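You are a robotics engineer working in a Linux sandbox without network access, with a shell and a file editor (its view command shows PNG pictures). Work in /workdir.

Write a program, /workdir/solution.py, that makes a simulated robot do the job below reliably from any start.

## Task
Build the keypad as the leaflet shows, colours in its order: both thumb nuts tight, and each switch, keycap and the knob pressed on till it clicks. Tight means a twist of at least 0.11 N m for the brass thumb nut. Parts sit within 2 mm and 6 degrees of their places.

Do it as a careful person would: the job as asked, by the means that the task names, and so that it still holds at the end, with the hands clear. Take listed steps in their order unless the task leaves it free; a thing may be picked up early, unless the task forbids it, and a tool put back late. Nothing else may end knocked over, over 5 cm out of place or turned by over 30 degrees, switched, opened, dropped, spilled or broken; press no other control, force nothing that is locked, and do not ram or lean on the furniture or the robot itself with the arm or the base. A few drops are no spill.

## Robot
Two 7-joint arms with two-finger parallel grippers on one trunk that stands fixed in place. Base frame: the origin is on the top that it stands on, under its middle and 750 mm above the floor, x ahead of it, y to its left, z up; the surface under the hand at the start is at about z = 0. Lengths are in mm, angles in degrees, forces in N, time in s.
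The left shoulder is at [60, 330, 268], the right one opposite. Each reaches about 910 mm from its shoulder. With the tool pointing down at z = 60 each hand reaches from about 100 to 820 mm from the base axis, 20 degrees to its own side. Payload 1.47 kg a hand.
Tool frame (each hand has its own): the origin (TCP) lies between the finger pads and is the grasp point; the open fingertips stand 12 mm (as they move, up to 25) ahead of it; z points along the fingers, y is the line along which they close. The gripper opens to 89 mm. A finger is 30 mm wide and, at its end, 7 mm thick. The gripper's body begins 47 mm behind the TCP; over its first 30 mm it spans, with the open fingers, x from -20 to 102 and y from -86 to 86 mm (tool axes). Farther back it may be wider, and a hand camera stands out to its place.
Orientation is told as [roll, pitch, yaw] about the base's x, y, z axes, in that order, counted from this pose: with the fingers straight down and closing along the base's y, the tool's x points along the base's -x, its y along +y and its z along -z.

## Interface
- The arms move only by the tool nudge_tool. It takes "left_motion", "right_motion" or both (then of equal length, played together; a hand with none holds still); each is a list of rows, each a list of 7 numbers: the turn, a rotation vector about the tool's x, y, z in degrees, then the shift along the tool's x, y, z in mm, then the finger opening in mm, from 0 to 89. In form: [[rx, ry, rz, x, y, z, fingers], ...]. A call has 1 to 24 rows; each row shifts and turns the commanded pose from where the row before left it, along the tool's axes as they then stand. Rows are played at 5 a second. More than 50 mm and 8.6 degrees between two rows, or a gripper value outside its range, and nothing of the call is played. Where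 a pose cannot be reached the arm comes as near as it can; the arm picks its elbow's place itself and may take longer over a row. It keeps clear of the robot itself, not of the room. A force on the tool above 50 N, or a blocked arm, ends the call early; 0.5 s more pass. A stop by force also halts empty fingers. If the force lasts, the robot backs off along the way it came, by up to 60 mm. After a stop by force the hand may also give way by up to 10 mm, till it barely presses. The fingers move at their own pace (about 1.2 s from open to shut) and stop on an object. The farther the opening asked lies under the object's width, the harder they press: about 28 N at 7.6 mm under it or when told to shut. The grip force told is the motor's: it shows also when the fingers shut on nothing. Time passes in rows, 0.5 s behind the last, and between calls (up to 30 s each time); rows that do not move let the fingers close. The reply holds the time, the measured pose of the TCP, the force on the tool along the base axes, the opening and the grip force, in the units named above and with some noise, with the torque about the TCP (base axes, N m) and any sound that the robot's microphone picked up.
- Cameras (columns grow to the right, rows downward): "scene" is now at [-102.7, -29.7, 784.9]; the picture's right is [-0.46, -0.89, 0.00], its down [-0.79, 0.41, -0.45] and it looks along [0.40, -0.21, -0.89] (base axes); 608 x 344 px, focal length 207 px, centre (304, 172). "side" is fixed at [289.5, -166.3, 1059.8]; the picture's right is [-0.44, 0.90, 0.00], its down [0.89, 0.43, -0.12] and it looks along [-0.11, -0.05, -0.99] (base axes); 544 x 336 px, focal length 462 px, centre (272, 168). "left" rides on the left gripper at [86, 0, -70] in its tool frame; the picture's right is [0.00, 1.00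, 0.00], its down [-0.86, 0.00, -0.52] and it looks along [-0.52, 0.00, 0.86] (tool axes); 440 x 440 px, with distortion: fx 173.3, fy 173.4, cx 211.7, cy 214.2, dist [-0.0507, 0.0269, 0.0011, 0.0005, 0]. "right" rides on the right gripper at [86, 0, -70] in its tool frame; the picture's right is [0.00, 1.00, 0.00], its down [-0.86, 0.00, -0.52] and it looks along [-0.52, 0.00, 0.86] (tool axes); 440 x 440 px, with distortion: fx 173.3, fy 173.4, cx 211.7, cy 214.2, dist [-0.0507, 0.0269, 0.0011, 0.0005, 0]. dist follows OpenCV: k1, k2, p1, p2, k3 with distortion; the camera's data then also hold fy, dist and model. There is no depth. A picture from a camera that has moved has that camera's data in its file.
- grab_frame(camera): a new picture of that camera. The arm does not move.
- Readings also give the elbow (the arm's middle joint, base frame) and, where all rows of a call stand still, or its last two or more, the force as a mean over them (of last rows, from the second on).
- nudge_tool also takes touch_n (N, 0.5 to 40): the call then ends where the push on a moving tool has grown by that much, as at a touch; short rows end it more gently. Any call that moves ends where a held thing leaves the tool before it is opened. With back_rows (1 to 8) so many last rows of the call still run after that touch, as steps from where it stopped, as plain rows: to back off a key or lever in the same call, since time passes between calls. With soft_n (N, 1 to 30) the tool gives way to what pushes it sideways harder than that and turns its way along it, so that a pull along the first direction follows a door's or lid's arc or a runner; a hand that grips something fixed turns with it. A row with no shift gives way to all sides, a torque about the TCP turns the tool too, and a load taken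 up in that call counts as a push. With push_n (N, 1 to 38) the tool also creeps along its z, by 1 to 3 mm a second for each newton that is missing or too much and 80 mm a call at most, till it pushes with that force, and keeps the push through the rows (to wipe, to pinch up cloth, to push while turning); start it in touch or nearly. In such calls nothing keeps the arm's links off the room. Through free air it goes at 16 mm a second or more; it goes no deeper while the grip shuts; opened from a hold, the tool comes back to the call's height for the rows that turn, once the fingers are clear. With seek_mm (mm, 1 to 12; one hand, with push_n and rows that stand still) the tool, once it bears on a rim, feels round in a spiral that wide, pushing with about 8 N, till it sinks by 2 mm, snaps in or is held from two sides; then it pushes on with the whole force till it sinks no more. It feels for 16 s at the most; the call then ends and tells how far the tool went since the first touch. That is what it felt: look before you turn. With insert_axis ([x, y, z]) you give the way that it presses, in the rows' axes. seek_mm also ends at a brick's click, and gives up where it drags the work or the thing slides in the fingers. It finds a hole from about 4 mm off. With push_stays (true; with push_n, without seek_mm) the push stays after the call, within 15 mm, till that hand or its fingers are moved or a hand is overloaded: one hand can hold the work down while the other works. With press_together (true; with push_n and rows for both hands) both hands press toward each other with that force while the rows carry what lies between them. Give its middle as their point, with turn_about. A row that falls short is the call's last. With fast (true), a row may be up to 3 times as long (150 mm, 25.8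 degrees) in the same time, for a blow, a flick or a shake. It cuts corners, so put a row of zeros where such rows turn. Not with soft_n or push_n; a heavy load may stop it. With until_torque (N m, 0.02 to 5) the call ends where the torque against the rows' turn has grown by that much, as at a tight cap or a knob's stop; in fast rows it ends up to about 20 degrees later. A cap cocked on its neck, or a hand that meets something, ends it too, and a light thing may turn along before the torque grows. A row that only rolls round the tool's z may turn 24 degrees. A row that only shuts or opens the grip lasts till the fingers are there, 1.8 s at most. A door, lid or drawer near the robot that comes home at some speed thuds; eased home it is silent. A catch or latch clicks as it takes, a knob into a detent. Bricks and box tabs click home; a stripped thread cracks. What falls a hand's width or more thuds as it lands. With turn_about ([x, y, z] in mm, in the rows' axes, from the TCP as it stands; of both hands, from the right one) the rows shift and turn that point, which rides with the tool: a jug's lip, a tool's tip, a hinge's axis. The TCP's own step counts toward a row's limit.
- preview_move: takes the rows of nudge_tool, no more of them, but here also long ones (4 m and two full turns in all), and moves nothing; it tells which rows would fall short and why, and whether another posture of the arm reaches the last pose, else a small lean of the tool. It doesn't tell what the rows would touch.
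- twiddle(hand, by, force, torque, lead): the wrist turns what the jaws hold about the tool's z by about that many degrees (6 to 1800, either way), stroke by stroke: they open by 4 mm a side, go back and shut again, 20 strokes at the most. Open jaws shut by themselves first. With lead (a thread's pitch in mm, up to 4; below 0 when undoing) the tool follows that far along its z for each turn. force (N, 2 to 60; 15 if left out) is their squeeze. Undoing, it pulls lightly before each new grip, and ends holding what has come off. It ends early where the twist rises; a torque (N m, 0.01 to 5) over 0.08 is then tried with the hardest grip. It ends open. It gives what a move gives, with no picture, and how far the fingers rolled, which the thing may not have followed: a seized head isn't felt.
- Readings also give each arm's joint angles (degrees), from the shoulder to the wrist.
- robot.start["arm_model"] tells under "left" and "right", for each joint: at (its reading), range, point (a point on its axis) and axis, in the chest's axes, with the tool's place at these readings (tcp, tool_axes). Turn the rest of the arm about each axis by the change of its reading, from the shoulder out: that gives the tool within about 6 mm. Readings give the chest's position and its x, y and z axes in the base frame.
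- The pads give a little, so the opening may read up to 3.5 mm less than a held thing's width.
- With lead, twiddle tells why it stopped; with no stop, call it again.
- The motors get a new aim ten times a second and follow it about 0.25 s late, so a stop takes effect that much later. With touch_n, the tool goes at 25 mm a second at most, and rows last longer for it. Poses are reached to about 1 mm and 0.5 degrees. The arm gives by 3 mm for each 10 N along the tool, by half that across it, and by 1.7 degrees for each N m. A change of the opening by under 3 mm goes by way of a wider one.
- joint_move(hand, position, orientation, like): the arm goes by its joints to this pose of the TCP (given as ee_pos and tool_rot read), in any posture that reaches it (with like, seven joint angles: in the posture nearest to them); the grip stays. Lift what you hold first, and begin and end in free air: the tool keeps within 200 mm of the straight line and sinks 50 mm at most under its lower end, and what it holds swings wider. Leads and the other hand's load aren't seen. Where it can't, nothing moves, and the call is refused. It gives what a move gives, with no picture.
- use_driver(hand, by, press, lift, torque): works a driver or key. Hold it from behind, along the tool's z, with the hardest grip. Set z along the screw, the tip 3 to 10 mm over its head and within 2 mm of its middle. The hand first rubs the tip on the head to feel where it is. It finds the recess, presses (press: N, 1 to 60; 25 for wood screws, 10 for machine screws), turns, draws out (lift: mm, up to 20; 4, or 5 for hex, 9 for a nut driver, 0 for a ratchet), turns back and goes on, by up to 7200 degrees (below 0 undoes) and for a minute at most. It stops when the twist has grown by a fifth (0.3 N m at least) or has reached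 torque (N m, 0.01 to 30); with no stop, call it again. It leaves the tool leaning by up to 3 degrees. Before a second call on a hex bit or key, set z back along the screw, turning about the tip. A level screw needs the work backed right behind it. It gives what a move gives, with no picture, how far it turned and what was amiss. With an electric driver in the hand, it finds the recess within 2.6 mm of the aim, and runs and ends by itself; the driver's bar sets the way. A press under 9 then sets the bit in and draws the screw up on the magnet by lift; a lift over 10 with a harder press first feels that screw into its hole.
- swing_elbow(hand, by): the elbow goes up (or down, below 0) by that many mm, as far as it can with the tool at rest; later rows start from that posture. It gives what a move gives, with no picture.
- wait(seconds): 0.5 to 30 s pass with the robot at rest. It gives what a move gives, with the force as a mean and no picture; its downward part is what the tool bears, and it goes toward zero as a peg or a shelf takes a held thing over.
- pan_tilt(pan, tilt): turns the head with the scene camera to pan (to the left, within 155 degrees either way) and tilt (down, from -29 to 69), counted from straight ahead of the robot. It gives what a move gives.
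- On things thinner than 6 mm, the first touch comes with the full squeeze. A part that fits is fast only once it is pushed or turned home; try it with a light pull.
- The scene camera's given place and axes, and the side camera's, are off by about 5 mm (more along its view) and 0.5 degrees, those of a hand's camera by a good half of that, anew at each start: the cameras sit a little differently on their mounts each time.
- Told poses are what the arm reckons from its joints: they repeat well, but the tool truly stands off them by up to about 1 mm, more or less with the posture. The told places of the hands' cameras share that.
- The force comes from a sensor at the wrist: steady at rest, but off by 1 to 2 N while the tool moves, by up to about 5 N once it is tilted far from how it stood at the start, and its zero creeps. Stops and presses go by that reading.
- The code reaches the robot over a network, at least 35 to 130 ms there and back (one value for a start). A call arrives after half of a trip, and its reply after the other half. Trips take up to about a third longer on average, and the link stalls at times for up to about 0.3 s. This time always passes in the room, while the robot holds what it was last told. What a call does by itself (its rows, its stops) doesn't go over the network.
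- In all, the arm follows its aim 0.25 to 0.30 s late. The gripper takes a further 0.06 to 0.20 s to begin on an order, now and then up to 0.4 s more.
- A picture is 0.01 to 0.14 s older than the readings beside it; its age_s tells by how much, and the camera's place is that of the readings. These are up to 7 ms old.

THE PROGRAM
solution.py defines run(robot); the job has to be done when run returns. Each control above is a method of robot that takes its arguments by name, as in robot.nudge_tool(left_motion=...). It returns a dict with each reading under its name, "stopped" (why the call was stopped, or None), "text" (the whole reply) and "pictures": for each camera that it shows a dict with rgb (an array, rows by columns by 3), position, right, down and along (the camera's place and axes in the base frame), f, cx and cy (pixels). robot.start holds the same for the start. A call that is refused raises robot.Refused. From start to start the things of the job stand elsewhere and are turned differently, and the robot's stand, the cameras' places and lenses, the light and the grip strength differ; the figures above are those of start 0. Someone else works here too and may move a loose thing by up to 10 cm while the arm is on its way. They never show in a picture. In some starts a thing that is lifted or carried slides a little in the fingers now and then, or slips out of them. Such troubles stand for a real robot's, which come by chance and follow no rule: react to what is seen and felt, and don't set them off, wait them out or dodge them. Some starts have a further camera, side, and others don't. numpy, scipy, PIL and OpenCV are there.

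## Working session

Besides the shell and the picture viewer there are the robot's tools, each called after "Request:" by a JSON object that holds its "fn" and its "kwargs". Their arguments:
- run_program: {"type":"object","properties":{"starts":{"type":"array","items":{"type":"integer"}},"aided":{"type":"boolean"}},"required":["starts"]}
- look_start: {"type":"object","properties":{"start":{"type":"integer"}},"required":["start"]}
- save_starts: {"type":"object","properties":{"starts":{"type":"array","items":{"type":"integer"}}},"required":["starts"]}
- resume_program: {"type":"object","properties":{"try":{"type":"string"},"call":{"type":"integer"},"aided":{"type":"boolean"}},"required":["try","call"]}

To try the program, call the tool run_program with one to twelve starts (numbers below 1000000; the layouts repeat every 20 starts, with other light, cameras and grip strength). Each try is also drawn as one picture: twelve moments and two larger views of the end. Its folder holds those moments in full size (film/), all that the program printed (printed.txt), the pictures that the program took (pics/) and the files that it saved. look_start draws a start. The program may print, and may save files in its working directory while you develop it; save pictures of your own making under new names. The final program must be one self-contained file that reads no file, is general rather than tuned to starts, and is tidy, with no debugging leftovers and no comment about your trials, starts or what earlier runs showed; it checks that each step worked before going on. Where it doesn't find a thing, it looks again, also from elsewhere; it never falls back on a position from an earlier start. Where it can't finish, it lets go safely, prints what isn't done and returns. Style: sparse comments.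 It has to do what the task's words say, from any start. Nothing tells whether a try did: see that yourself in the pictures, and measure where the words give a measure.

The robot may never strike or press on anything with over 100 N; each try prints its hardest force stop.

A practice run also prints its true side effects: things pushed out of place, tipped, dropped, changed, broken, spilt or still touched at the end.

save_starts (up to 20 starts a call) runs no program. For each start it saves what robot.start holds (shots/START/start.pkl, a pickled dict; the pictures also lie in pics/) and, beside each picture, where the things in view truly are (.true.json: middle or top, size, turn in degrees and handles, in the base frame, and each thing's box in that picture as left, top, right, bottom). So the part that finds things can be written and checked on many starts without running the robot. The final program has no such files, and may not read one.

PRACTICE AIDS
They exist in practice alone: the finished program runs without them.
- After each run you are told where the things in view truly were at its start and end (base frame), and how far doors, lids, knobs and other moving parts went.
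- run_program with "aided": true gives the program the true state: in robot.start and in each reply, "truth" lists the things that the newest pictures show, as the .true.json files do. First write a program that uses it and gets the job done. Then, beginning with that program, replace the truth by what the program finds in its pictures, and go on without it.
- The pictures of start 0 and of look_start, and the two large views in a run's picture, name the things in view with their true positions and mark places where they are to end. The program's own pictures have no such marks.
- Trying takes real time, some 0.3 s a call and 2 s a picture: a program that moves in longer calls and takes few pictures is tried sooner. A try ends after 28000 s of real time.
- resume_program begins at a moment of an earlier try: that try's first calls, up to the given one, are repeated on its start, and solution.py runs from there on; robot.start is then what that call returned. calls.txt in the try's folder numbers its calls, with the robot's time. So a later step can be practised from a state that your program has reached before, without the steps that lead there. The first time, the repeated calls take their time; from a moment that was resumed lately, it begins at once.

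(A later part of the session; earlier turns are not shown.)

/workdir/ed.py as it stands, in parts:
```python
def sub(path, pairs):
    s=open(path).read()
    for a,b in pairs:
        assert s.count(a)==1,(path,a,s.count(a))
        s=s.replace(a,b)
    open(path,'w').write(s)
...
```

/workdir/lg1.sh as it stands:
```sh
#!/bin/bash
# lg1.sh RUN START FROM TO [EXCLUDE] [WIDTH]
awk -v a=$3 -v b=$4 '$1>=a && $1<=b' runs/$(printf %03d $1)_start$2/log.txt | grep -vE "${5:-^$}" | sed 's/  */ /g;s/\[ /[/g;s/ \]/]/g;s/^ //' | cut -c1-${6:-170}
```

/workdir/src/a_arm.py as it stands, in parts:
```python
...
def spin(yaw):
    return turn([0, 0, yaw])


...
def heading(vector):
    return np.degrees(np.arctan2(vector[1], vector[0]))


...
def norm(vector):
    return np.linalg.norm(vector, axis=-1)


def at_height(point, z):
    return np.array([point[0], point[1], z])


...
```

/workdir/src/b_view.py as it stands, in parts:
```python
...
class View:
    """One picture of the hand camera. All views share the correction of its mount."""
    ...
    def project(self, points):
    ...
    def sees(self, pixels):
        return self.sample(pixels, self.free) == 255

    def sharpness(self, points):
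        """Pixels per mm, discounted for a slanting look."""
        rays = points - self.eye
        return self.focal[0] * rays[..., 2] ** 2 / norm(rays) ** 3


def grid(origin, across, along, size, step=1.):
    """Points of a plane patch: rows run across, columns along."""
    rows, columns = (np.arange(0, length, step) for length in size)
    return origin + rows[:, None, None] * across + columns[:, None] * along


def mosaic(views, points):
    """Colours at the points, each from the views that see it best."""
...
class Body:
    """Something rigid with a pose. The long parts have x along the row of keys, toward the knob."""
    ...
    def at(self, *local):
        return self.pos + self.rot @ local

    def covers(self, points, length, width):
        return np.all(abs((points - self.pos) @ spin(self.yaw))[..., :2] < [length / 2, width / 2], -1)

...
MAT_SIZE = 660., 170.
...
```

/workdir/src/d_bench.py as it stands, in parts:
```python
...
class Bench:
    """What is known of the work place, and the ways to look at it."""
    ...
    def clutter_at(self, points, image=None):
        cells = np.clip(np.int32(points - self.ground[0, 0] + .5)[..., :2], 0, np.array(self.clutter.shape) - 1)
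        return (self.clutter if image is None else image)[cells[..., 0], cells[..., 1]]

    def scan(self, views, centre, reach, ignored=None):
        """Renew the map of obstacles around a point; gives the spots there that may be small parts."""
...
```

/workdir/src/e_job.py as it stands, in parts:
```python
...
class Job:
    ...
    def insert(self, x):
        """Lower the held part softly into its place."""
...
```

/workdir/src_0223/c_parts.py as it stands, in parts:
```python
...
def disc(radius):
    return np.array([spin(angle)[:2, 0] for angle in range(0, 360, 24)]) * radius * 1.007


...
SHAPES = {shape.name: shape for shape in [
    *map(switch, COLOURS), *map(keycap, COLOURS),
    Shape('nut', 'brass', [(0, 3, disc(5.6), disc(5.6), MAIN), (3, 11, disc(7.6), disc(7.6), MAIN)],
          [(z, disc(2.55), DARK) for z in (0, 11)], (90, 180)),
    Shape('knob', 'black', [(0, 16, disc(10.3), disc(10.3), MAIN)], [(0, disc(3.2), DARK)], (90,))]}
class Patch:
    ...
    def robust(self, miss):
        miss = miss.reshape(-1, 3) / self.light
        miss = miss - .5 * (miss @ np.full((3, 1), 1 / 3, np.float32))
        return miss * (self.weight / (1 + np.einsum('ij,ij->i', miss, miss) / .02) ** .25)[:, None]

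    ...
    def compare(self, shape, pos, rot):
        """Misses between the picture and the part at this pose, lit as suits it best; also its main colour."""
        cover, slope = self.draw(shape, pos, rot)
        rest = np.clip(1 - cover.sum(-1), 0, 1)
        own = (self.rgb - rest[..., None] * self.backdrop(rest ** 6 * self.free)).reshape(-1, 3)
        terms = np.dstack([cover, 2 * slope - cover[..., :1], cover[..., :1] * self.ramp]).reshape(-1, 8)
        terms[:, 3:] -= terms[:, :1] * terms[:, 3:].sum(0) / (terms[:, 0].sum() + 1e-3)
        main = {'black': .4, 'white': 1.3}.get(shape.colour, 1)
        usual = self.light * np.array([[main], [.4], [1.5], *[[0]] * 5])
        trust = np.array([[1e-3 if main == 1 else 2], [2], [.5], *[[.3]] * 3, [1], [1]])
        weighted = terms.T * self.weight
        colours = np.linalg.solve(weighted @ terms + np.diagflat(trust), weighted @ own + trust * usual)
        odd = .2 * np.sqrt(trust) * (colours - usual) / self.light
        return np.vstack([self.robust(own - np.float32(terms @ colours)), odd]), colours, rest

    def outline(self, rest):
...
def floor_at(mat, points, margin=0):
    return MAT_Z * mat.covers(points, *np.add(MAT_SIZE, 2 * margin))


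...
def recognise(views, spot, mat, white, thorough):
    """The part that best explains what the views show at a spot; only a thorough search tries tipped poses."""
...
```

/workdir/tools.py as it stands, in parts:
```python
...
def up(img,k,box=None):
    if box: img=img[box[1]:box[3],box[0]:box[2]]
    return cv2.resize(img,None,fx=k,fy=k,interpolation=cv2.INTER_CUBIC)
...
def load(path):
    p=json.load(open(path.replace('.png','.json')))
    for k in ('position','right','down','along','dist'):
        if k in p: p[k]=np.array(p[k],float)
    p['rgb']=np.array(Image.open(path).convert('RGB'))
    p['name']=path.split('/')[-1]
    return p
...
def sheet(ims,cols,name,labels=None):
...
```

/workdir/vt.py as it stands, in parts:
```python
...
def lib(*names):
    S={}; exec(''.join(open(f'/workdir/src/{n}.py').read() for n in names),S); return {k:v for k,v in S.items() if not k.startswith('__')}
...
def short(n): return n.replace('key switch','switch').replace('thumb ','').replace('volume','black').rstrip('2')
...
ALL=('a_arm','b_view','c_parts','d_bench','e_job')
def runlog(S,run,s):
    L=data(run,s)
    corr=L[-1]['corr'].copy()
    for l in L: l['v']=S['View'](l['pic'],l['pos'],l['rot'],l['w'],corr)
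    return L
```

View /workdir/tmp/a.png

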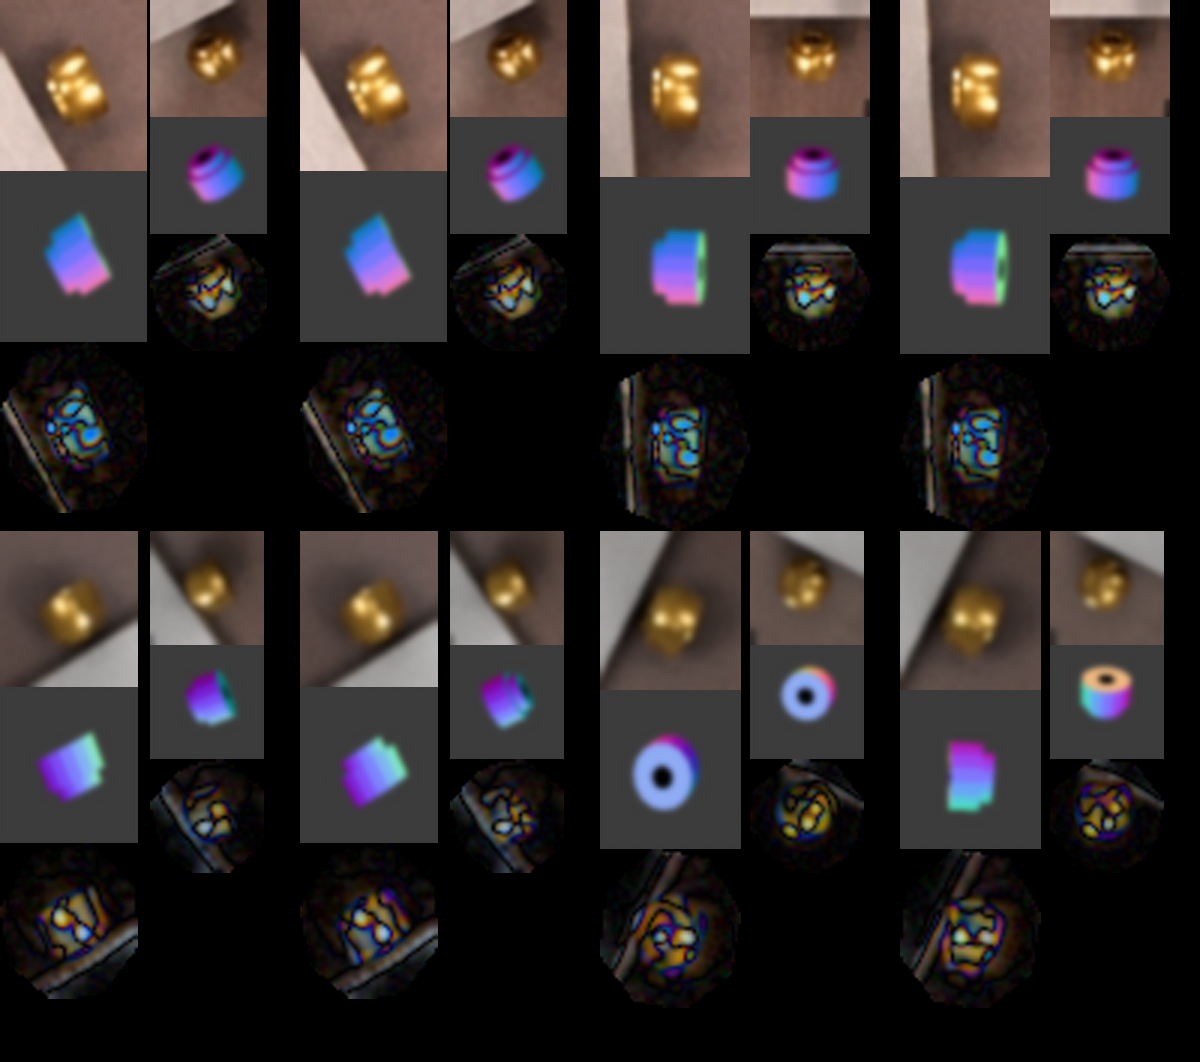

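```bash
cd /workdir; ./lg1.sh 24 47 640 1100 'REFUSED|push|fold' 330 | head -30; cat > t21.py <<'E'
from vt import *
S=lib(*ALL); globals().update(S)
ims=[]
for s,t0 in ((55,70),(51,82),(40,88)):
    L=runlog(S,24,s); L=[l for l in L if l['clock']>t0][:2]
    ims+=[l['v'].rgb for l in L[:1]]; print([ (l['w'],l['pos'].round(),[(t['centre'],t['yaw'],t['tilt']) for t in l['truth'] if 'board' in t['name']]) for l in L])
L=runlog(S,24,47); L=[l for l in L if l['clock']>646][:3]; ims+=[l['v'].rgb for l in L]
sheet(ims,3,'a')
E
python3 t21.py
```

```text
644 #369 took 13.2
646 #370 * joint_move {} [312.6, -386.6, 92.5] [-0.4, -0.3, -0.1] stopped : the held thing left the tool
646 #370 TROUBLE the yellow switch: it slipped out of the fingers
648 #372 inspect 0.38 yellow switch 1 None [317.06 -382.84 11.]
652 #376 search 2.08 [317.06 -382.84 11.] 130 130 80 white switch 0.06 158 -564, purple keycap 0.86 182 -17, green keycap 0.75 193 27, white keycap 0.16 259 -624, white keycap 0.16 280 -624, blue switch 0.83 303 -35, white keycap 0.75 306 -554, yellow keycap 0.74 308 -79, white switch 0.79 308 -129, white keycap 0.08 347 14, red
657 #378 inspect 0.38 yellow keycap 1 yellow keycap [308.95 -80.51 12.] tilt 0 m 0.78 e 0.44 err [-0.05 0.49 0.] 1.1 0
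786 #474 search 15.13 [250.31 -285.55 6.] 600 130 120 102 white keycap 0.09 60 12, purple keycap 0.78 182 -18, green keycap 0.80 193 26, red keycap 0.83 259 -439, purple switch 0.74 293 -480, blue switch 0.79 303 -36, white keycap 0.53 306 -555, white switch 0.76 308 -130, yellow keycap 0.68 308 -80, blue keycap 0.67 308 -439, w
800 #477 inspect 0.34 yellow keycap 1 yellow keycap [309.17 -80.14 12.] tilt 0 m 0.8 e 0.41 err [0.17 0.86 0.] 1.1 0
912 #564 search 17.22 [250.31 -285.55 6.] 600 130 90 128 white switch 0.12 57 16, purple keycap 0.83 182 -18, green keycap 0.79 193 26, white keycap 0.34 256 -625, red keycap 0.82 258 -439, white keycap 0.38 286 -625, purple switch 0.77 292 -479, blue switch 0.60 304 -35, white keycap 0.75 306 -555, yellow keycap 0.68 309 -79, b
928 #567 inspect 0.28 yellow keycap 1 yellow keycap [309.07 -79.82 12.] tilt 0 m 0.81 e 0.42 err [0.07 1.18 0.] 0.9 0
1005 #624 search 11.06 [250.31 -285.55 6.] 600 130 140 145 white switch 0.06 43 47, white keycap 0.07 160 -586, white switch 0.09 180 -624, purple keycap 0.85 182 -17, green keycap 0.84 193 27, white keycap 0.26 254 -625, red keycap 0.81 259 -439, white keycap 0.28 288 -625, purple switch 0.77 292 -479, blue switch 0.79 303 -36,
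1022 #628 inspect 0.4 yellow keycap 1 yellow keycap [309.03 -79.6 12.] tilt 0 m 0.82 e 0.43 err [0.03 1.4 0.] 0.3 0
1022 #628 TROUBLE Giving up: the yellow switch is not to be seen
1024 #629 end
[(5.9, array([ 273., -546.,  261.]), [([330.0, -557.0, 246.0], 167.0, 35)]), (5.9, array([ 305., -377.,  260.]), [([347.0, -415.0, 246.0], 137.0, 35)])]
[(5.9, array([ 316., -620.,  260.]), [([258.0, -616.0, 239.0], -4.0, 0)]), (5.9, array([ 305., -462.,  260.]), [([256.0, -430.0, 238.0], -33.0, 1)])]
[(6.0, array([ 316., -620.,  260.]), [([256.0, -619.0, 239.0], 0.0, 0)]), (6.0, array([ 304., -462.,  260.]), [([253.0, -433.0, 238.0], -29.0, 2)])]
```

View /workdir/tmp/a.png

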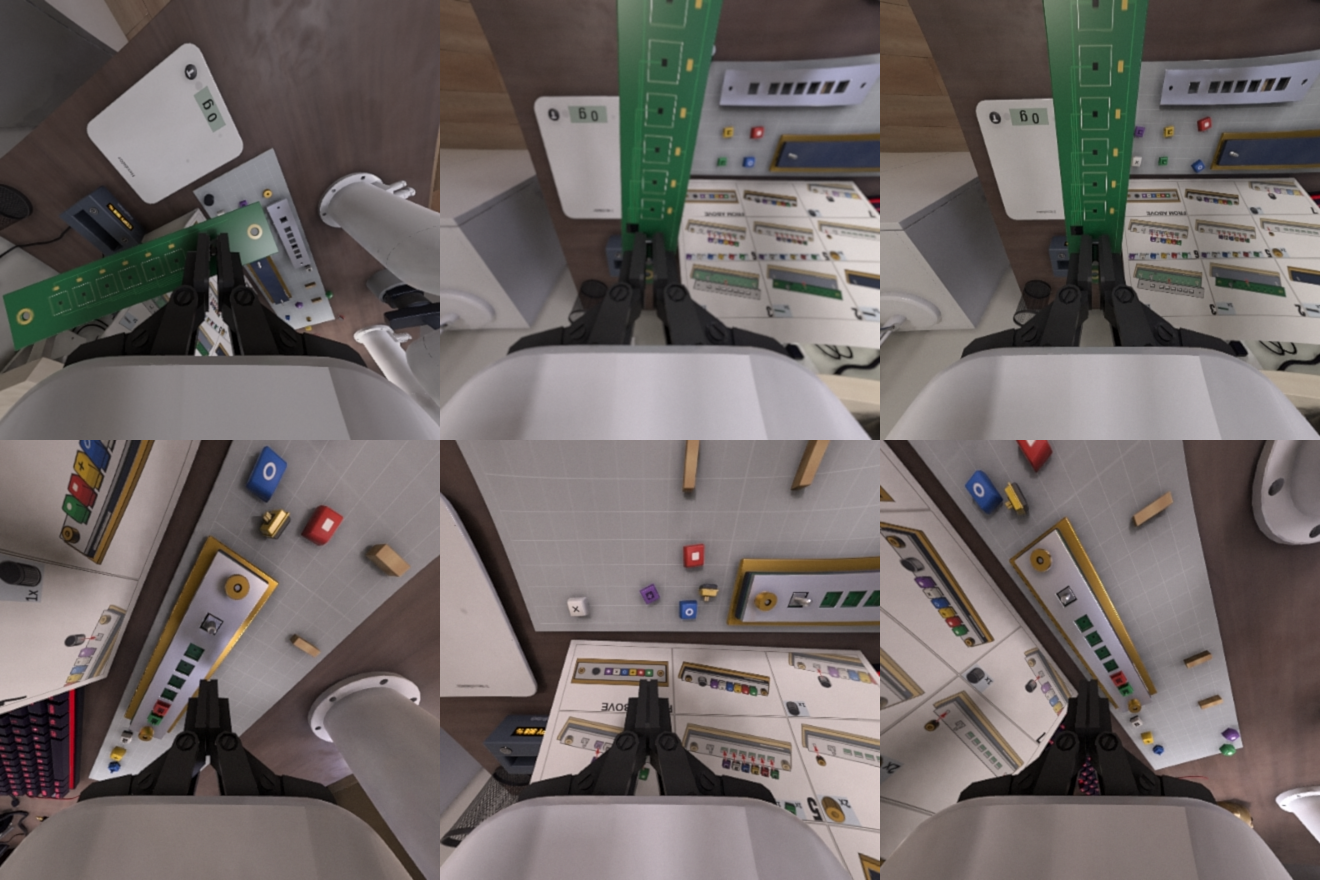

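```bash
cd /workdir; cat > t22.py <<'E'
from vt import *
S=lib(*ALL); globals().update(S)
ims=[]
for s,name,times in ((43,'blue key s',(690,790)),(43,'blue key s',(813,968)),(43,'blue key s',(987,1082)),(47,'yellow key s',(646,649)),(47,'yellow key s',(649,653)),(47,'yellow key s',(658,787)),(47,'yellow key s',(801,913))):
    L=runlog(S,24,s); yp={45:-410,54:-410,43:-310,47:-410}[s]; mat=Body([250.9,yp+125,6],spin(-90))
    white=np.median(mosaic([l['v'] for l in L[:10]],grid(mat.at(-320,-80,0),*mat.rot.T[:2],(640,160),4)),(0,1)); white/=white.mean()
    T=[t for l in L for t in l['truth'] if name in t['name']]; t=T[-1]; c=np.array(t['centre'],float)
    V=[l['v'] for l in L if times[0]<=l['clock']<=times[1]]
    class H: wall=mat.at(-130,94,0); chain=type('C',(),dict(shoulder=np.array([60,-330,268.])))
    b=Bench(None,H); b.mat=mat; b.case=Body([293,yp+125,23],spin(-90)); b.white=white
    spots=b.scan(V,c,50); print(s,len(V),t['centre'],t['tilt'],(spots-c)[:,:2].tolist())
    r,q=np.int32(c-b.ground[0,0])[:2]; w=np.s_[r-40:r+40,q-40:q+40]
    ims.append(np.vstack([up(mosaic(V,b.ground[w]),2),up(np.dstack([b.clutter[w]]*3)*800,2)]))
    for sp in spots:
        if norm((sp-c)[:2])<14:
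            for th in (False,True):
                p=recognise(V,sp,mat,white,th); print('    ',p and (p.shape.name,(p.pos-c).round(1),round(p.tilt),round(p.match,2),round(p.edge,2)))
sheet(ims,7,'a')
E
python3 t22.py
```

```text
43 11 [280.0, 163.0, 7.0] 105 [[-4.0, -2.0], [27.0, -11.0]]
     ('blue switch', array([ 2.8, -2.5,  0.4]), 0, np.float64(-0.09), np.float32(0.12))
     ('blue switch', array([ 0.3, -0.2, -0.8]), 102, np.float64(0.47), np.float32(0.36))
43 33 [280.0, 163.0, 7.0] 105 [[-1.0, -2.0]]
     ('blue keycap', array([ 1.5, -8.1, -1. ]), 0, np.float64(-0.12), np.float32(0.15))
     ('blue switch', array([-0.5, -0.2,  0.4]), 102, np.float64(0.4), np.float32(0.3))
43 18 [280.0, 163.0, 7.0] 105 [[-1.0, -2.0]]
     ('blue keycap', array([ 1.4, -7.9, -1. ]), 0, np.float64(-0.0), np.float32(0.13))
     ('blue switch', array([-0.5, -0.7,  0.5]), 102, np.float64(0.55), np.float32(0.32))
47 1 [291.0, -424.0, 14.0] 76 [[-31.0, -15.0], [0.0, 1.0], [19.0, -15.0]]
     ('yellow switch', array([ 5.4,  8.1, -0.4]), 0, np.float64(-0.01), np.float32(0.04))
     ('yellow switch', array([-4.5, -0.4, -2.1]), 100, np.float64(0.42), np.float32(0.1))
47 2 [291.0, -424.0, 14.0] 76 [[-30.0, -15.0], [0.0, 1.0], [18.0, -15.0]]
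     ('yellow switch', array([ 4.1,  4.4, -2. ]), 0, np.float64(-0.29), np.float32(0.2))
     ('yellow switch', array([-0.6,  0.9, -0.2]), 75, np.float64(0.68), np.float32(0.35))
47 21 [291.0, -424.0, 14.0] 76 [[-30.0, -16.0], [0.0, 1.0], [18.0, -16.0]]
     ('brass nut', array([ 4. ,  4.3, -6. ]), 0, np.float64(-0.12), np.float32(0.14))
     ('yellow switch', array([-0.8,  0.8, -0.4]), 77, np.float64(0.63), np.float32(0.4))
47 25 [291.0, -424.0, 14.0] 76 [[-31.0, -15.0], [1.0, 1.0], [18.0, -15.0]]
     ('brass nut', array([ 5.6,  5.1, -2.9]), 0, np.float64(-0.11), np.float32(0.07))
     ('yellow switch', array([-0. ,  0.7, -0.5]), 72, np.float64(0.71), np.float32(0.34))
```

View /workdir/tmp/a.png

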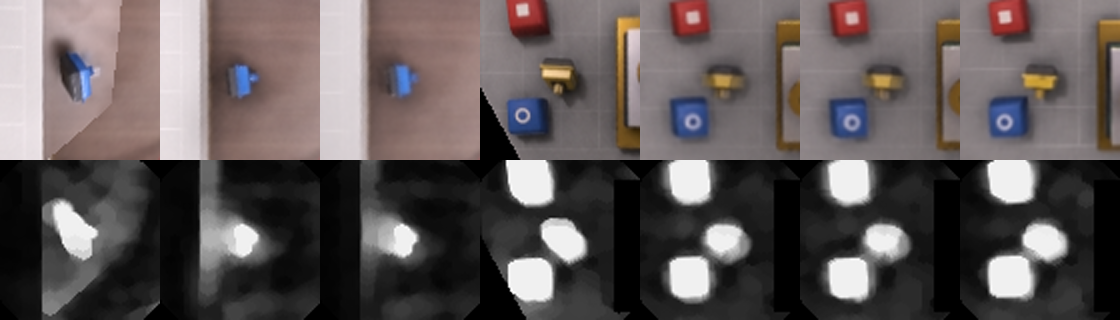

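```bash
cd /workdir; cat > t23.py <<'E'
from vt import *
import sys
S=lib(*ALL); globals().update(S)
YP={40:-410,42:-310,43:-310,44:-410,45:-410,46:-510,47:-410,54:-410,56:-310,58:-410}
rows=[]
for s in list(YP)[int(sys.argv[1])::2]:
    L=runlog(S,24,s); yp=YP[s]; mat=Body([250.9,yp+125,6],spin(-90))
    white=np.median(mosaic([l['v'] for l in L[:10]],grid(mat.at(-320,-80,0),*mat.rot.T[:2],(640,160),4)),(0,1)); white/=white.mean()
    groups=[]; prev=False
    for l in L:
        on='search' in l['tag']
        if on and not prev: groups.append([])
        if on: groups[-1].append(l)
        prev=on
    for g in [g for g in groups if len(g)>7][:3]:
        V=[l['v'] for l in g]; T={(t['name'],tuple(t['centre'])):t for l in g for t in l['truth'] if t['size'][0]<50}.values()
        class H: wall=mat.at(-130,94,0); chain=type('C',(),dict(shoulder=np.array([60,-330,268.])))
        b=Bench(None,H); b.mat=mat; b.case=Body([293,yp+125,23],spin(-90)); b.white=white
        spots=[p for p in b.scan(V,mat.pos,600) if mat.covers(p,*np.add(MAT_SIZE,260 if len(g)>15 else 80))]
        en=cv2.GaussianBlur(b.clutter,(0,0),5.5)
        for sp in spots:
            t=min(T,key=lambda t:norm((t['centre']-sp)[:2])); real=norm((t['centre']-sp)[:2])<9
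            p=recognise(V,sp,mat,white,False)
            if p: rows.append(dict(s=s,sp=sp,real=real and short(t['name']),tilt=real and t['tilt'],e=float(b.clutter_at(sp,en)),ring=b.clutter_at(sp+np.insert(disc(17),2,0,1)),name=p.shape.name,credit=p.credit,n=len(g),onmat=floor_at(mat,sp,40)>0))
pickle.dump(rows,open(f'tmp/spots{sys.argv[1]}.pkl','wb'))
E
(OMP_NUM_THREADS=1 python3 t23.py 0 & OMP_NUM_THREADS=1 python3 t23.py 1; wait) 2>&1 | tail -5
python3 - <<'E'
import pickle,numpy as np
R=pickle.load(open('/workdir/tmp/spots0.pkl','rb'))+pickle.load(open('/workdir/tmp/spots1.pkl','rb'))
for r in R: r['iso']=r['e']-np.percentile(r['ring'],75)
real=[r for r in R if r['real']]; junk=[r for r in R if not r['real']]
print(len(real),len(junk),len({(r['s'],r['n']) for r in R}))
print('real iso',np.percentile([r['iso'] for r in real],[0,1,5,25,50]).round(2),'e',np.percentile([r['e'] for r in real],[0,1,5,25,50]).round(2))
print('junk iso',np.percentile([r['iso'] for r in junk],[50,75,90,95,99]).round(2))
for r in real:
    if r['credit']<.35 or r['iso']<.07: print(r['s'],r['real'],r['tilt'],r['name'],round(r['credit'],2),round(r['iso'],2),round(r['e'],2),r['sp'][:2])
from collections import Counter
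print(Counter(r['name'].split()[0] for r in junk)); print(Counter(r['name'].split()[0] for r in junk if r['iso']>.04))
print([(r['s'],r['name'],*r['sp'][:2].astype(int).tolist(),round(float(r['iso']),2)) for r in junk if r['iso']>.09][:50])
E
```

```text
232 403 19
real iso [0.09 0.11 0.13 0.18 0.21] e [0.14 0.15 0.2  0.24 0.25]
junk iso [0.06 0.11 0.15 0.17 0.23]
43 blue switch 105 blue keycap -0.13 0.2 0.25 [279. 159.]
43 blue switch 105 blue switch 0.02 0.13 0.23 [279. 162.]
43 blue switch 105 blue keycap -0.09 0.09 0.24 [279. 161.]
45 brass nut 90 brass nut 0.14 0.18 0.25 [250.  56.]
45 brass nut 90 brass nut 0.11 0.18 0.25 [250.  56.]
45 brass nut 90 brass nut 0.05 0.17 0.25 [249.  56.]
47 brass nut 42 brass nut 0.14 0.17 0.24 [310.  52.]
47 yellow switch 76 brass nut -0.08 0.19 0.23 [ 291. -423.]
47 yellow switch 76 brass nut -0.04 0.2 0.25 [ 292. -423.]
44 blue switch 137 blue switch 0.1 0.17 0.23 [266.  64.]
46 white switch 105 white switch 0.07 0.14 0.23 [ 147. -111.]
46 purple keycap 28 purple keycap 0.33 0.18 0.26 [252. -46.]
54 brass nut 90 brass nut 0.04 0.19 0.24 [157.  -5.]
54 brass nut 90 brass nut 0.23 0.2 0.24 [157.  -3.]
54 brass nut 90 brass nut 0.02 0.17 0.24 [157.  -3.]
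58 green keycap 24 green keycap 0.32 0.19 0.28 [160.  17.]
Counter({'white': 267, 'black': 67, 'yellow': 36, 'brass': 25, 'red': 8})
Counter({'white': 169, 'black': 58, 'yellow': 35, 'brass': 25, 'red': 7})
[(40, 'brass nut', 198, -366, 0.14), (40, 'yellow switch', 202, -202, 0.13), (40, 'yellow keycap', 202, -117, 0.16), (40, 'brass nut', 205, -449, 0.17), (40, 'black knob', 218, -642, 0.11), (40, 'black knob', 286, -587, 0.23), (43, 'white switch', 199, -349, 0.15), (43, 'yellow keycap', 200, -266, 0.14), (43, 'yellow switch', 202, -101, 0.12), (43, 'white switch', 202, -15, 0.14), (43, 'black knob', 217, -544, 0.1), (43, 'black knob', 306, -495, 0.19), (43, 'red switch', 340, -140, 0.1), (43, 'white keycap', 60, -2, 0.1), (43, 'black knob', 200, -349, 0.16), (43, 'yellow switch', 200, -267, 0.14), (43, 'white switch', 200, -101, 0.13), (43, 'black knob', 200, -17, 0.11), (43, 'black knob', 217, -543, 0.11), (43, 'black knob', 306, -495, 0.18), (43, 'black knob', 336, -530, 0.09), (43, 'red keycap', 340, -144, 0.09), (43, 'black knob', 199, -350, 0.13), (43, 'yellow switch', 200, -266, 0.13), (43, 'white switch', 201, -16, 0.14), (43, 'brass nut', 204, -101, 0.16), (43, 'black knob', 306, -495, 0.18), (43, 'white keycap', 337, -530, 0.11), (43, 'white keycap', 339, 125, 0.12), (43, 'white keycap', 342, 168, 0.11), (45, 'yellow switch', 199, -449, 0.17), (45, 'brass nut', 199, -365, 0.15), (45, 'yellow switch', 201, -201, 0.12), (45, 'brass nut', 202, -116, 0.18), (45, 'black knob', 219, -642, 0.09), (45, 'black knob', 260, -591, 0.23), (45, 'brass nut', 199, -116, 0.14), (45, 'brass nut', 200, -363, 0.15), (45, 'white keycap', 201, -449, 0.13), (45, 'black knob', 218, -644, 0.11), (45, 'black knob', 260, -591, 0.23), (45, 'white switch', 335, -630, 0.1), (45, 'brass nut',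 198, -449, 0.14), (45, 'yellow switch', 199, -363, 0.16), (45, 'yellow switch', 201, -115, 0.13), (45, 'yellow switch', 202, -201, 0.12), (45, 'black knob', 216, -644, 0.1), (45, 'black knob', 260, -591, 0.22), (47, 'yellow switch', 198, -366, 0.15), (47, 'brass nut', 200, -201, 0.12)]
```

```bash
cd /workdir; cat mkcases.py | head -40; cat t12.py; cat ed.py
```

```text
from vt import *
S=lib(*ALL); globals().update(S)
C=[]
def pack(l,corr): return (l['pic'],l['pos'],l['rot'],l['w'],corr)
for s in SETS:
    L,V,yp,white,mat=setup(S,s)
    for i,l in enumerate(L):
        if l['tag'].endswith('|A') and not any(k in l['tag'] for k in('board','plate','case')):
            n=l['tag'][:-2]; G=[m for m in L[i:i+3] if m['tag'][:-2]==n]
            ts=[[t for t in m['truth'] if t['name']==n] for m in G]
            if not all(ts): continue
            t=min(ts[0],key=lambda t:norm(np.array(t['centre'][:2])-l['v'].pos[:2]))
            if min(norm(np.subtract(u['centre'],t['centre'])) for u in ts[-1])>1.5: continue
            C.append(dict(id=(19,s),views=[pack(m,m['v'].correction) for m in G[:2]],t=t,my=yp+125,white=white))
for s,my in ((2,-185),(4,-285),(16,-185),(19,-285)):
    L=runlog(S,22,s)
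    white=np.median(mosaic([l['v'] for l in L[:5]],grid(np.array([170,my-320,6.]),*np.eye(3)[:2],(160,640),4)),(0,1)); white/=white.mean()
    for i,l in enumerate(L[:-1]):
        m=L[i+1]
        if l['tag'].endswith('inspect') and l['pos'][2]>85 and (m['tag'].endswith('take') or m['tag'].endswith('inspect') and m['pos'][2]<80):
            T=[t for t in l['truth'] if t['size'][0]<50 and norm(np.array(t['centre'][:2])-m['pos'][:2])<45]
            if not T or s==4 and l['clock']>1150: continue
            t=min(T,key=lambda t:norm(np.array(t['centre'][:2])-m['pos'][:2]))
            if not any(u['name']==t['name'] and norm(np.subtract(u['centre'],t['centre']))<1.5 for u in m['truth']): continue
            C.append(dict(id=(22,s,round(l['clock'])),views=[pack(x,x['v'].correction) for x in (l,m)],t=t,my=my,white=white))
pickle.dump(C,open('tmp/cases.pkl','wb')); print(len(C),[(c['id'],short(c['t']['name']),c['t']['tilt']) for c in C if c['t']['tilt']>8])
import os; os.environ['OMP_NUM_THREADS']=os.environ['OPENBLAS_NUM_THREADS']='1'
from vt import *
import sys, multiprocessing as mp
cv2.setNumThreads(1)
S=lib(*ALL); globals().update(S)
C=pickle.load(open('tmp/cases.pkl','rb'))
def one(a):
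    i,k=a; c=C[i]; t=c['t']; V=[View(*v) for v in c['views']]; mat=Body([250.9,c['my'],6],spin(-90))
    d=np.random.default_rng(i*10+k).normal(size=2)*2
    t0=time.process_time(); p=recognise(V,np.array([*np.add(t['centre'][:2],d),11.]),mat,c['white'],True); dt=time.process_time()-t0
    tilt=t['tilt']; e=norm((p.pos-t['centre'])[:2])
    te=abs(p.tilt-tilt)
    if 'nut' in t['name']: te=min(te,abs(180-p.tilt-tilt)) if tilt>20 else te
    ok=p.shape.name==short(t['name']) and te<14 and e<3
    return ok,dt,(c['id'],short(t['name']),tilt,'->',p.shape.name,round(p.tilt),round(float(e),1),round(float(p.match),2),round(float(p.cost),2))
jobs=[(i,k) for i,c in enumerate(C) for k in range(int(sys.argv[1]) if c['t']['tilt']>8 else int(sys.argv[2]))]
with mp.Pool(2) as P: R=P.map(one,jobs,1)
for ok,dt,m in R:
    if not ok: print(*m)
print(sum(r[0] for r in R),len(R),'time',np.mean([r[1] for r in R]),max(r[1] for r in R))
def sub(path, pairs):
    s=open(path).read()
    for a,b in pairs:
        assert s.count(a)==1,(path,a,s.count(a))
        s=s.replace(a,b)
    open(path,'w').write(s)
def between(path,a,b,new):
    s=open(path).read(); i=s.index(a); j=s.index(b,i) if b else len(s)
    open(path,'w').write(s[:i]+new+s[j:])
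A,B,C,D,E=('/workdir/src/%s.py'%n for n in ('a_arm','b_view','c_parts','d_bench','e_job'))
```

```bash
cd /workdir; cat > mkcases2.py <<'E'
from vt import *
S=lib(*ALL); globals().update(S)
YP={40:-410,42:-310,43:-310,44:-410,45:-410,46:-510,47:-410,54:-410,56:-310,58:-410}
C=[c for c in pickle.load(open('tmp/cases.pkl','rb')) if c['id'][0]!=24]; J=[]
def pack(l): return (l['pic'],l['pos'],l['rot'],l['w'],l['v'].correction)
for s,yp in YP.items():
    L=runlog(S,24,s); mat=Body([250.9,yp+125,6],spin(-90))
    white=np.median(mosaic([l['v'] for l in L[:10]],grid(mat.at(-320,-80,0),*mat.rot.T[:2],(640,160),4)),(0,1)); white/=white.mean()
    for l,m in zip(L,L[1:]):
        if l['tag'].endswith('inspect') and l['pos'][2]>85 and m['tag'].endswith('inspect') and m['pos'][2]<80:
            T=[t for t in l['truth'] if t['size'][0]<50 and norm(np.array(t['centre'][:2])-m['pos'][:2])<14]
            c=dict(id=(24,s,round(l['clock'])),views=[pack(l),pack(m)],my=yp+125,white=white)
            if T: C.append(dict(c,t=T[0]))
            else: J.append(dict(c,spot=at_height(m['pos'],11)))
    groups=[]; prev=False
    for l in L:
        on='search' in l['tag']
        if on and not prev: groups.append([])
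        if on: groups[-1].append(l)
        prev=on
    for g in groups:
        for t in {(t['name'],tuple(t['centre'])):t for l in g for t in l['truth'] if t['size'][0]<50 and t['tilt']>35}.values():
            c=np.array(t['centre'],float); G=sorted([l for l in g if l['v'].sees(l['v'].project(c[None]))[0]],key=lambda l:-l['v'].sharpness(c))[:2]
            if len(G)==2 and G[0]['v'].sharpness(c)>.8: C.append(dict(id=(24,s,'search',round(g[0]['clock'])),views=[pack(x) for x in G],my=yp+125,white=white,t=t))
pickle.dump(C,open('tmp/cases.pkl','wb')); pickle.dump(J,open('tmp/junk.pkl','wb'))
print(len(C),[(c['id'][1:],short(c['t']['name']),c['t']['tilt']) for c in C if c['id'][0]==24]); print([(c['id'],c['spot'].round()) for c in J])
E
python3 mkcases2.py; cat > t24.py <<'E'
import os; os.environ['OMP_NUM_THREADS']=os.environ['OPENBLAS_NUM_THREADS']='1'
from vt import *
import sys, multiprocessing as mp
cv2.setNumThreads(1)
S=lib(*ALL); globals().update(S)
C=[c for c in pickle.load(open('tmp/cases.pkl','rb')) if 'nut' in c['t']['name']]
C=[c for c in C if c['t']['tilt']>8]+[c for c in C if c['t']['tilt']<8][:6]
def one(i):
    c=C[i]; t=c['t']; V=[View(*v) for v in c['views']]; mat=Body([250.9,c['my'],6],spin(-90))
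    p=recognise(V,np.array([*t['centre'][:2],11.]),mat,c['white'],True)
    return (*c['id'][1:],t['tilt'],t['yaw'],'->',p.shape.name,round(p.tilt),round(heading(p.rot[:,2])),(p.pos-t['centre']).round(1),'m',round(float(p.match),2),'e',round(float(p.edge),2))
with mp.Pool(2) as P:
    for r in P.map(one,range(len(C)),1): print(*r)
E
python3 t24.py
```

```text
141 [((43, 'search', 671), 'blue switch', 105), ((43, 'search', 815), 'blue switch', 105), ((44, 260), 'brass nut', 0), ((44, 'search', 155), 'blue switch', 137), ((45, 387), 'brass nut', 90), ((45, 528), 'brass nut', 90), ((45, 'search', 181), 'brass nut', 90), ((45, 'search', 411), 'brass nut', 90), ((45, 'search', 565), 'brass nut', 90), ((45, 'search', 729), 'brass nut', 90), ((46, 647), 'white switch', 105), ((46, 742), 'green keycap', 0), ((46, 897), 'purple keycap', 24), ((46, 'search', 198), 'white switch', 105), ((47, 411), 'brass nut', 41), ((47, 'search', 650), 'yellow switch', 76), ((47, 'search', 663), 'yellow switch', 76), ((47, 'search', 806), 'yellow switch', 76), ((47, 'search', 934), 'yellow switch', 76), ((54, 482), 'brass nut', 90), ((54, 752), 'brass nut', 90), ((54, 'search', 170), 'brass nut', 90), ((54, 'search', 364), 'brass nut', 90), ((54, 'search', 500), 'brass nut', 90), ((56, 578), 'green switch', 0), ((56, 737), 'purple keycap', 0), ((56, 904), 'purple switch', 0), ((56, 1011), 'yellow keycap', 23), ((56, 1140), 'purple keycap', 0), ((58, 756), 'green keycap', 23)]
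[((24, 45, 397), array([ 200., -114.,   11.])), ((24, 45, 539), array([ 248., -286.,   11.])), ((24, 45, 552), array([ 201., -201.,   11.]))]
25 90 -2.0 -> brass nut 86 87 [-0.8 -0.1 -0.1] m 0.37 e 0.37
27 43 164.0 -> brass nut 44 88 [-0.1 -0.  -0.2] m 0.74 e 0.22
45 387 90 -2.0 -> brass nut 86 91 [-0.6  0.5 -0.3] m 0.21 e 0.27
45 528 90 -2.0 -> brass nut 82 89 [-0.7  0.9 -0.6] m 0.19 e 0.25
45 search 181 90 -2.0 -> brass nut 84 90 [-0.6  1.  -1. ] m 0.22 e 0.24
45 search 411 90 -2.0 -> brass nut 0 0 [ 0.7  2.6 -3. ] m 0.14 e 0.16
45 search 565 90 -2.0 -> brass nut 90 90 [-0.6  0.2 -0.3] m 0.33 e 0.36
45 search 729 90 -2.0 -> brass nut 82 87 [-0.8  1.4 -1.4] m 0.23 e 0.22
47 411 41 165.0 -> brass nut 43 88 [-1.2  0.9  0.1] m 0.55 e 0.27
54 482 90 -89.0 -> brass nut 90 175 [ 0.2  0.6 -0.3] m 0.07 e 0.24
54 752 90 -89.0 -> brass nut 22 70 [ 0.7 -0.7 -1.7] m 0.14 e 0.24
54 search 170 90 -89.0 -> brass nut 0 0 [ 2.3  1.2 -2.5] m 0.25 e 0.22
54 search 364 90 -89.0 -> brass nut 0 0 [ 1.9  1.4 -1.5] m 0.17 e 0.28
54 search 500 90 -89.0 -> brass nut 0 0 [ 1.9  1.6 -1.9] m 0.14 e 0.22
22 0 -115.0 -> brass nut 0 0 [-0.4  0.1 -0.1] m 0.85 e 0.3
24 0 6.0 -> brass nut 0 0 [-0.2 -0.3 -0.5] m 0.87 e 0.79
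26 0 -90.0 -> brass nut 0 0 [-0.8  0.4 -0.5] m 0.87 e 0.34
29 0 -150.0 -> brass nut 0 0 [-0.1  0.1 -0.5] m 0.84 e 0.25
35 0 -90.0 -> brass nut 0 0 [-0.2 -0.6  0.1] m 0.81 e 0.42
2 191 0 -137.0 -> brass nut 0 0 [-0.5 -0.1 -0.3] m 0.83 e 0.36
```

```bash
cd /workdir; cp -r src src_024; python3 - <<'E'
from ed import *
sub(C,[("""        return np.vstack([self.robust(own - np.float32(terms @ colours)), odd]), colours, rest
""","""        miss = own - np.float32(terms @ colours)
        if shape.colour == 'brass':  # metal gleams unevenly, so only its tint can be foretold
            tint = np.float32(colours[0] / norm(colours[0]))
            miss -= .85 * terms[:, :1] * np.outer(miss @ tint, tint)
        return np.vstack([self.robust(miss), odd]), colours, rest
""")])
E
python3 t24.py
```

```text
25 90 -2.0 -> brass nut 83 85 [-0.7  0.3  0.2] m 0.61 e 0.32
27 43 164.0 -> brass nut 44 86 [-0.1 -0.  -0.5] m 0.81 e 0.22
45 387 90 -2.0 -> brass nut 87 88 [-0.6  0.6 -0.3] m 0.51 e 0.27
45 528 90 -2.0 -> brass nut 82 88 [-0.8  1.1 -0.6] m 0.48 e 0.22
45 search 181 90 -2.0 -> brass nut 85 90 [-0.7  1.  -0.8] m 0.5 e 0.25
45 search 411 90 -2.0 -> brass nut 83 90 [-0.6  1.4 -1.2] m 0.49 e 0.22
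45 search 565 90 -2.0 -> brass nut 90 90 [-0.7  0.4 -0.3] m 0.55 e 0.35
45 search 729 90 -2.0 -> brass nut 85 89 [-0.7  1.1 -2. ] m 0.53 e 0.27
47 411 41 165.0 -> brass nut 30 -157 [ 0.1  1.9 -2.6] m 0.64 e 0.22
54 482 90 -89.0 -> brass nut 94 179 [0.7 0.9 0.1] m 0.56 e 0.26
54 752 90 -89.0 -> brass nut 92 179 [-0.5  0.3 -0.9] m 0.59 e 0.3
54 search 170 90 -89.0 -> brass nut 88 -87 [2.1 1.3 0.1] m 0.6 e 0.28
54 search 364 90 -89.0 -> brass nut 82 93 [ 1.6  0.6 -0. ] m 0.59 e 0.3
54 search 500 90 -89.0 -> brass nut 96 -80 [1.2 1.9 0.5] m 0.58 e 0.24
22 0 -115.0 -> brass nut 0 0 [-0.4  0.1 -0.2] m 0.89 e 0.3
24 0 6.0 -> brass nut 0 0 [-0.2 -0.3 -0.1] m 0.9 e 0.76
26 0 -90.0 -> brass nut 0 0 [-0.8  0.4 -0.3] m 0.9 e 0.33
29 0 -150.0 -> brass nut 0 0 [-0.1  0.1 -0.5] m 0.89 e 0.25
35 0 -90.0 -> brass nut 0 0 [-0.3 -0.5  0.2] m 0.85 e 0.41
2 191 0 -137.0 -> brass nut 0 0 [-0.5 -0.1 -0.2] m 0.87 e 0.36
```

```bash
cd /workdir; cat > t25.py <<'E'
from vt import *
S=lib(*ALL); globals().update(S)
ims=[]
for s in (58,40):
    L=runlog(S,24,s); L=[l for l in L if l['tag'].endswith('bring') and l['held']]
    for l in (L[:2]+L[4:6]+L[12:14]+L[16:18]+L[24:26]+L[28:30]+L[6:8] if s==58 else L[:2]):
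        v=l['v']; c=l['pos']+l['rot']@l['held'][0]; p=v.project(c)
        im=up(cv2.getRectSubPix(v.rgb,(70,80),(float(p[0]),float(p[1]))),3); sh=SHAPES[l['held'][2]]
        q=(v.project(c+sh.points@(l['rot']@l['held'][1]).T)-p+[35,40])*3
        ims.append(cv2.polylines(im.copy(),[cv2.convexHull(np.int32(q))],True,(255,0,255),1))
sheet(ims,6,'a')
E
python3 t25.py
```

```text
(no output)
```

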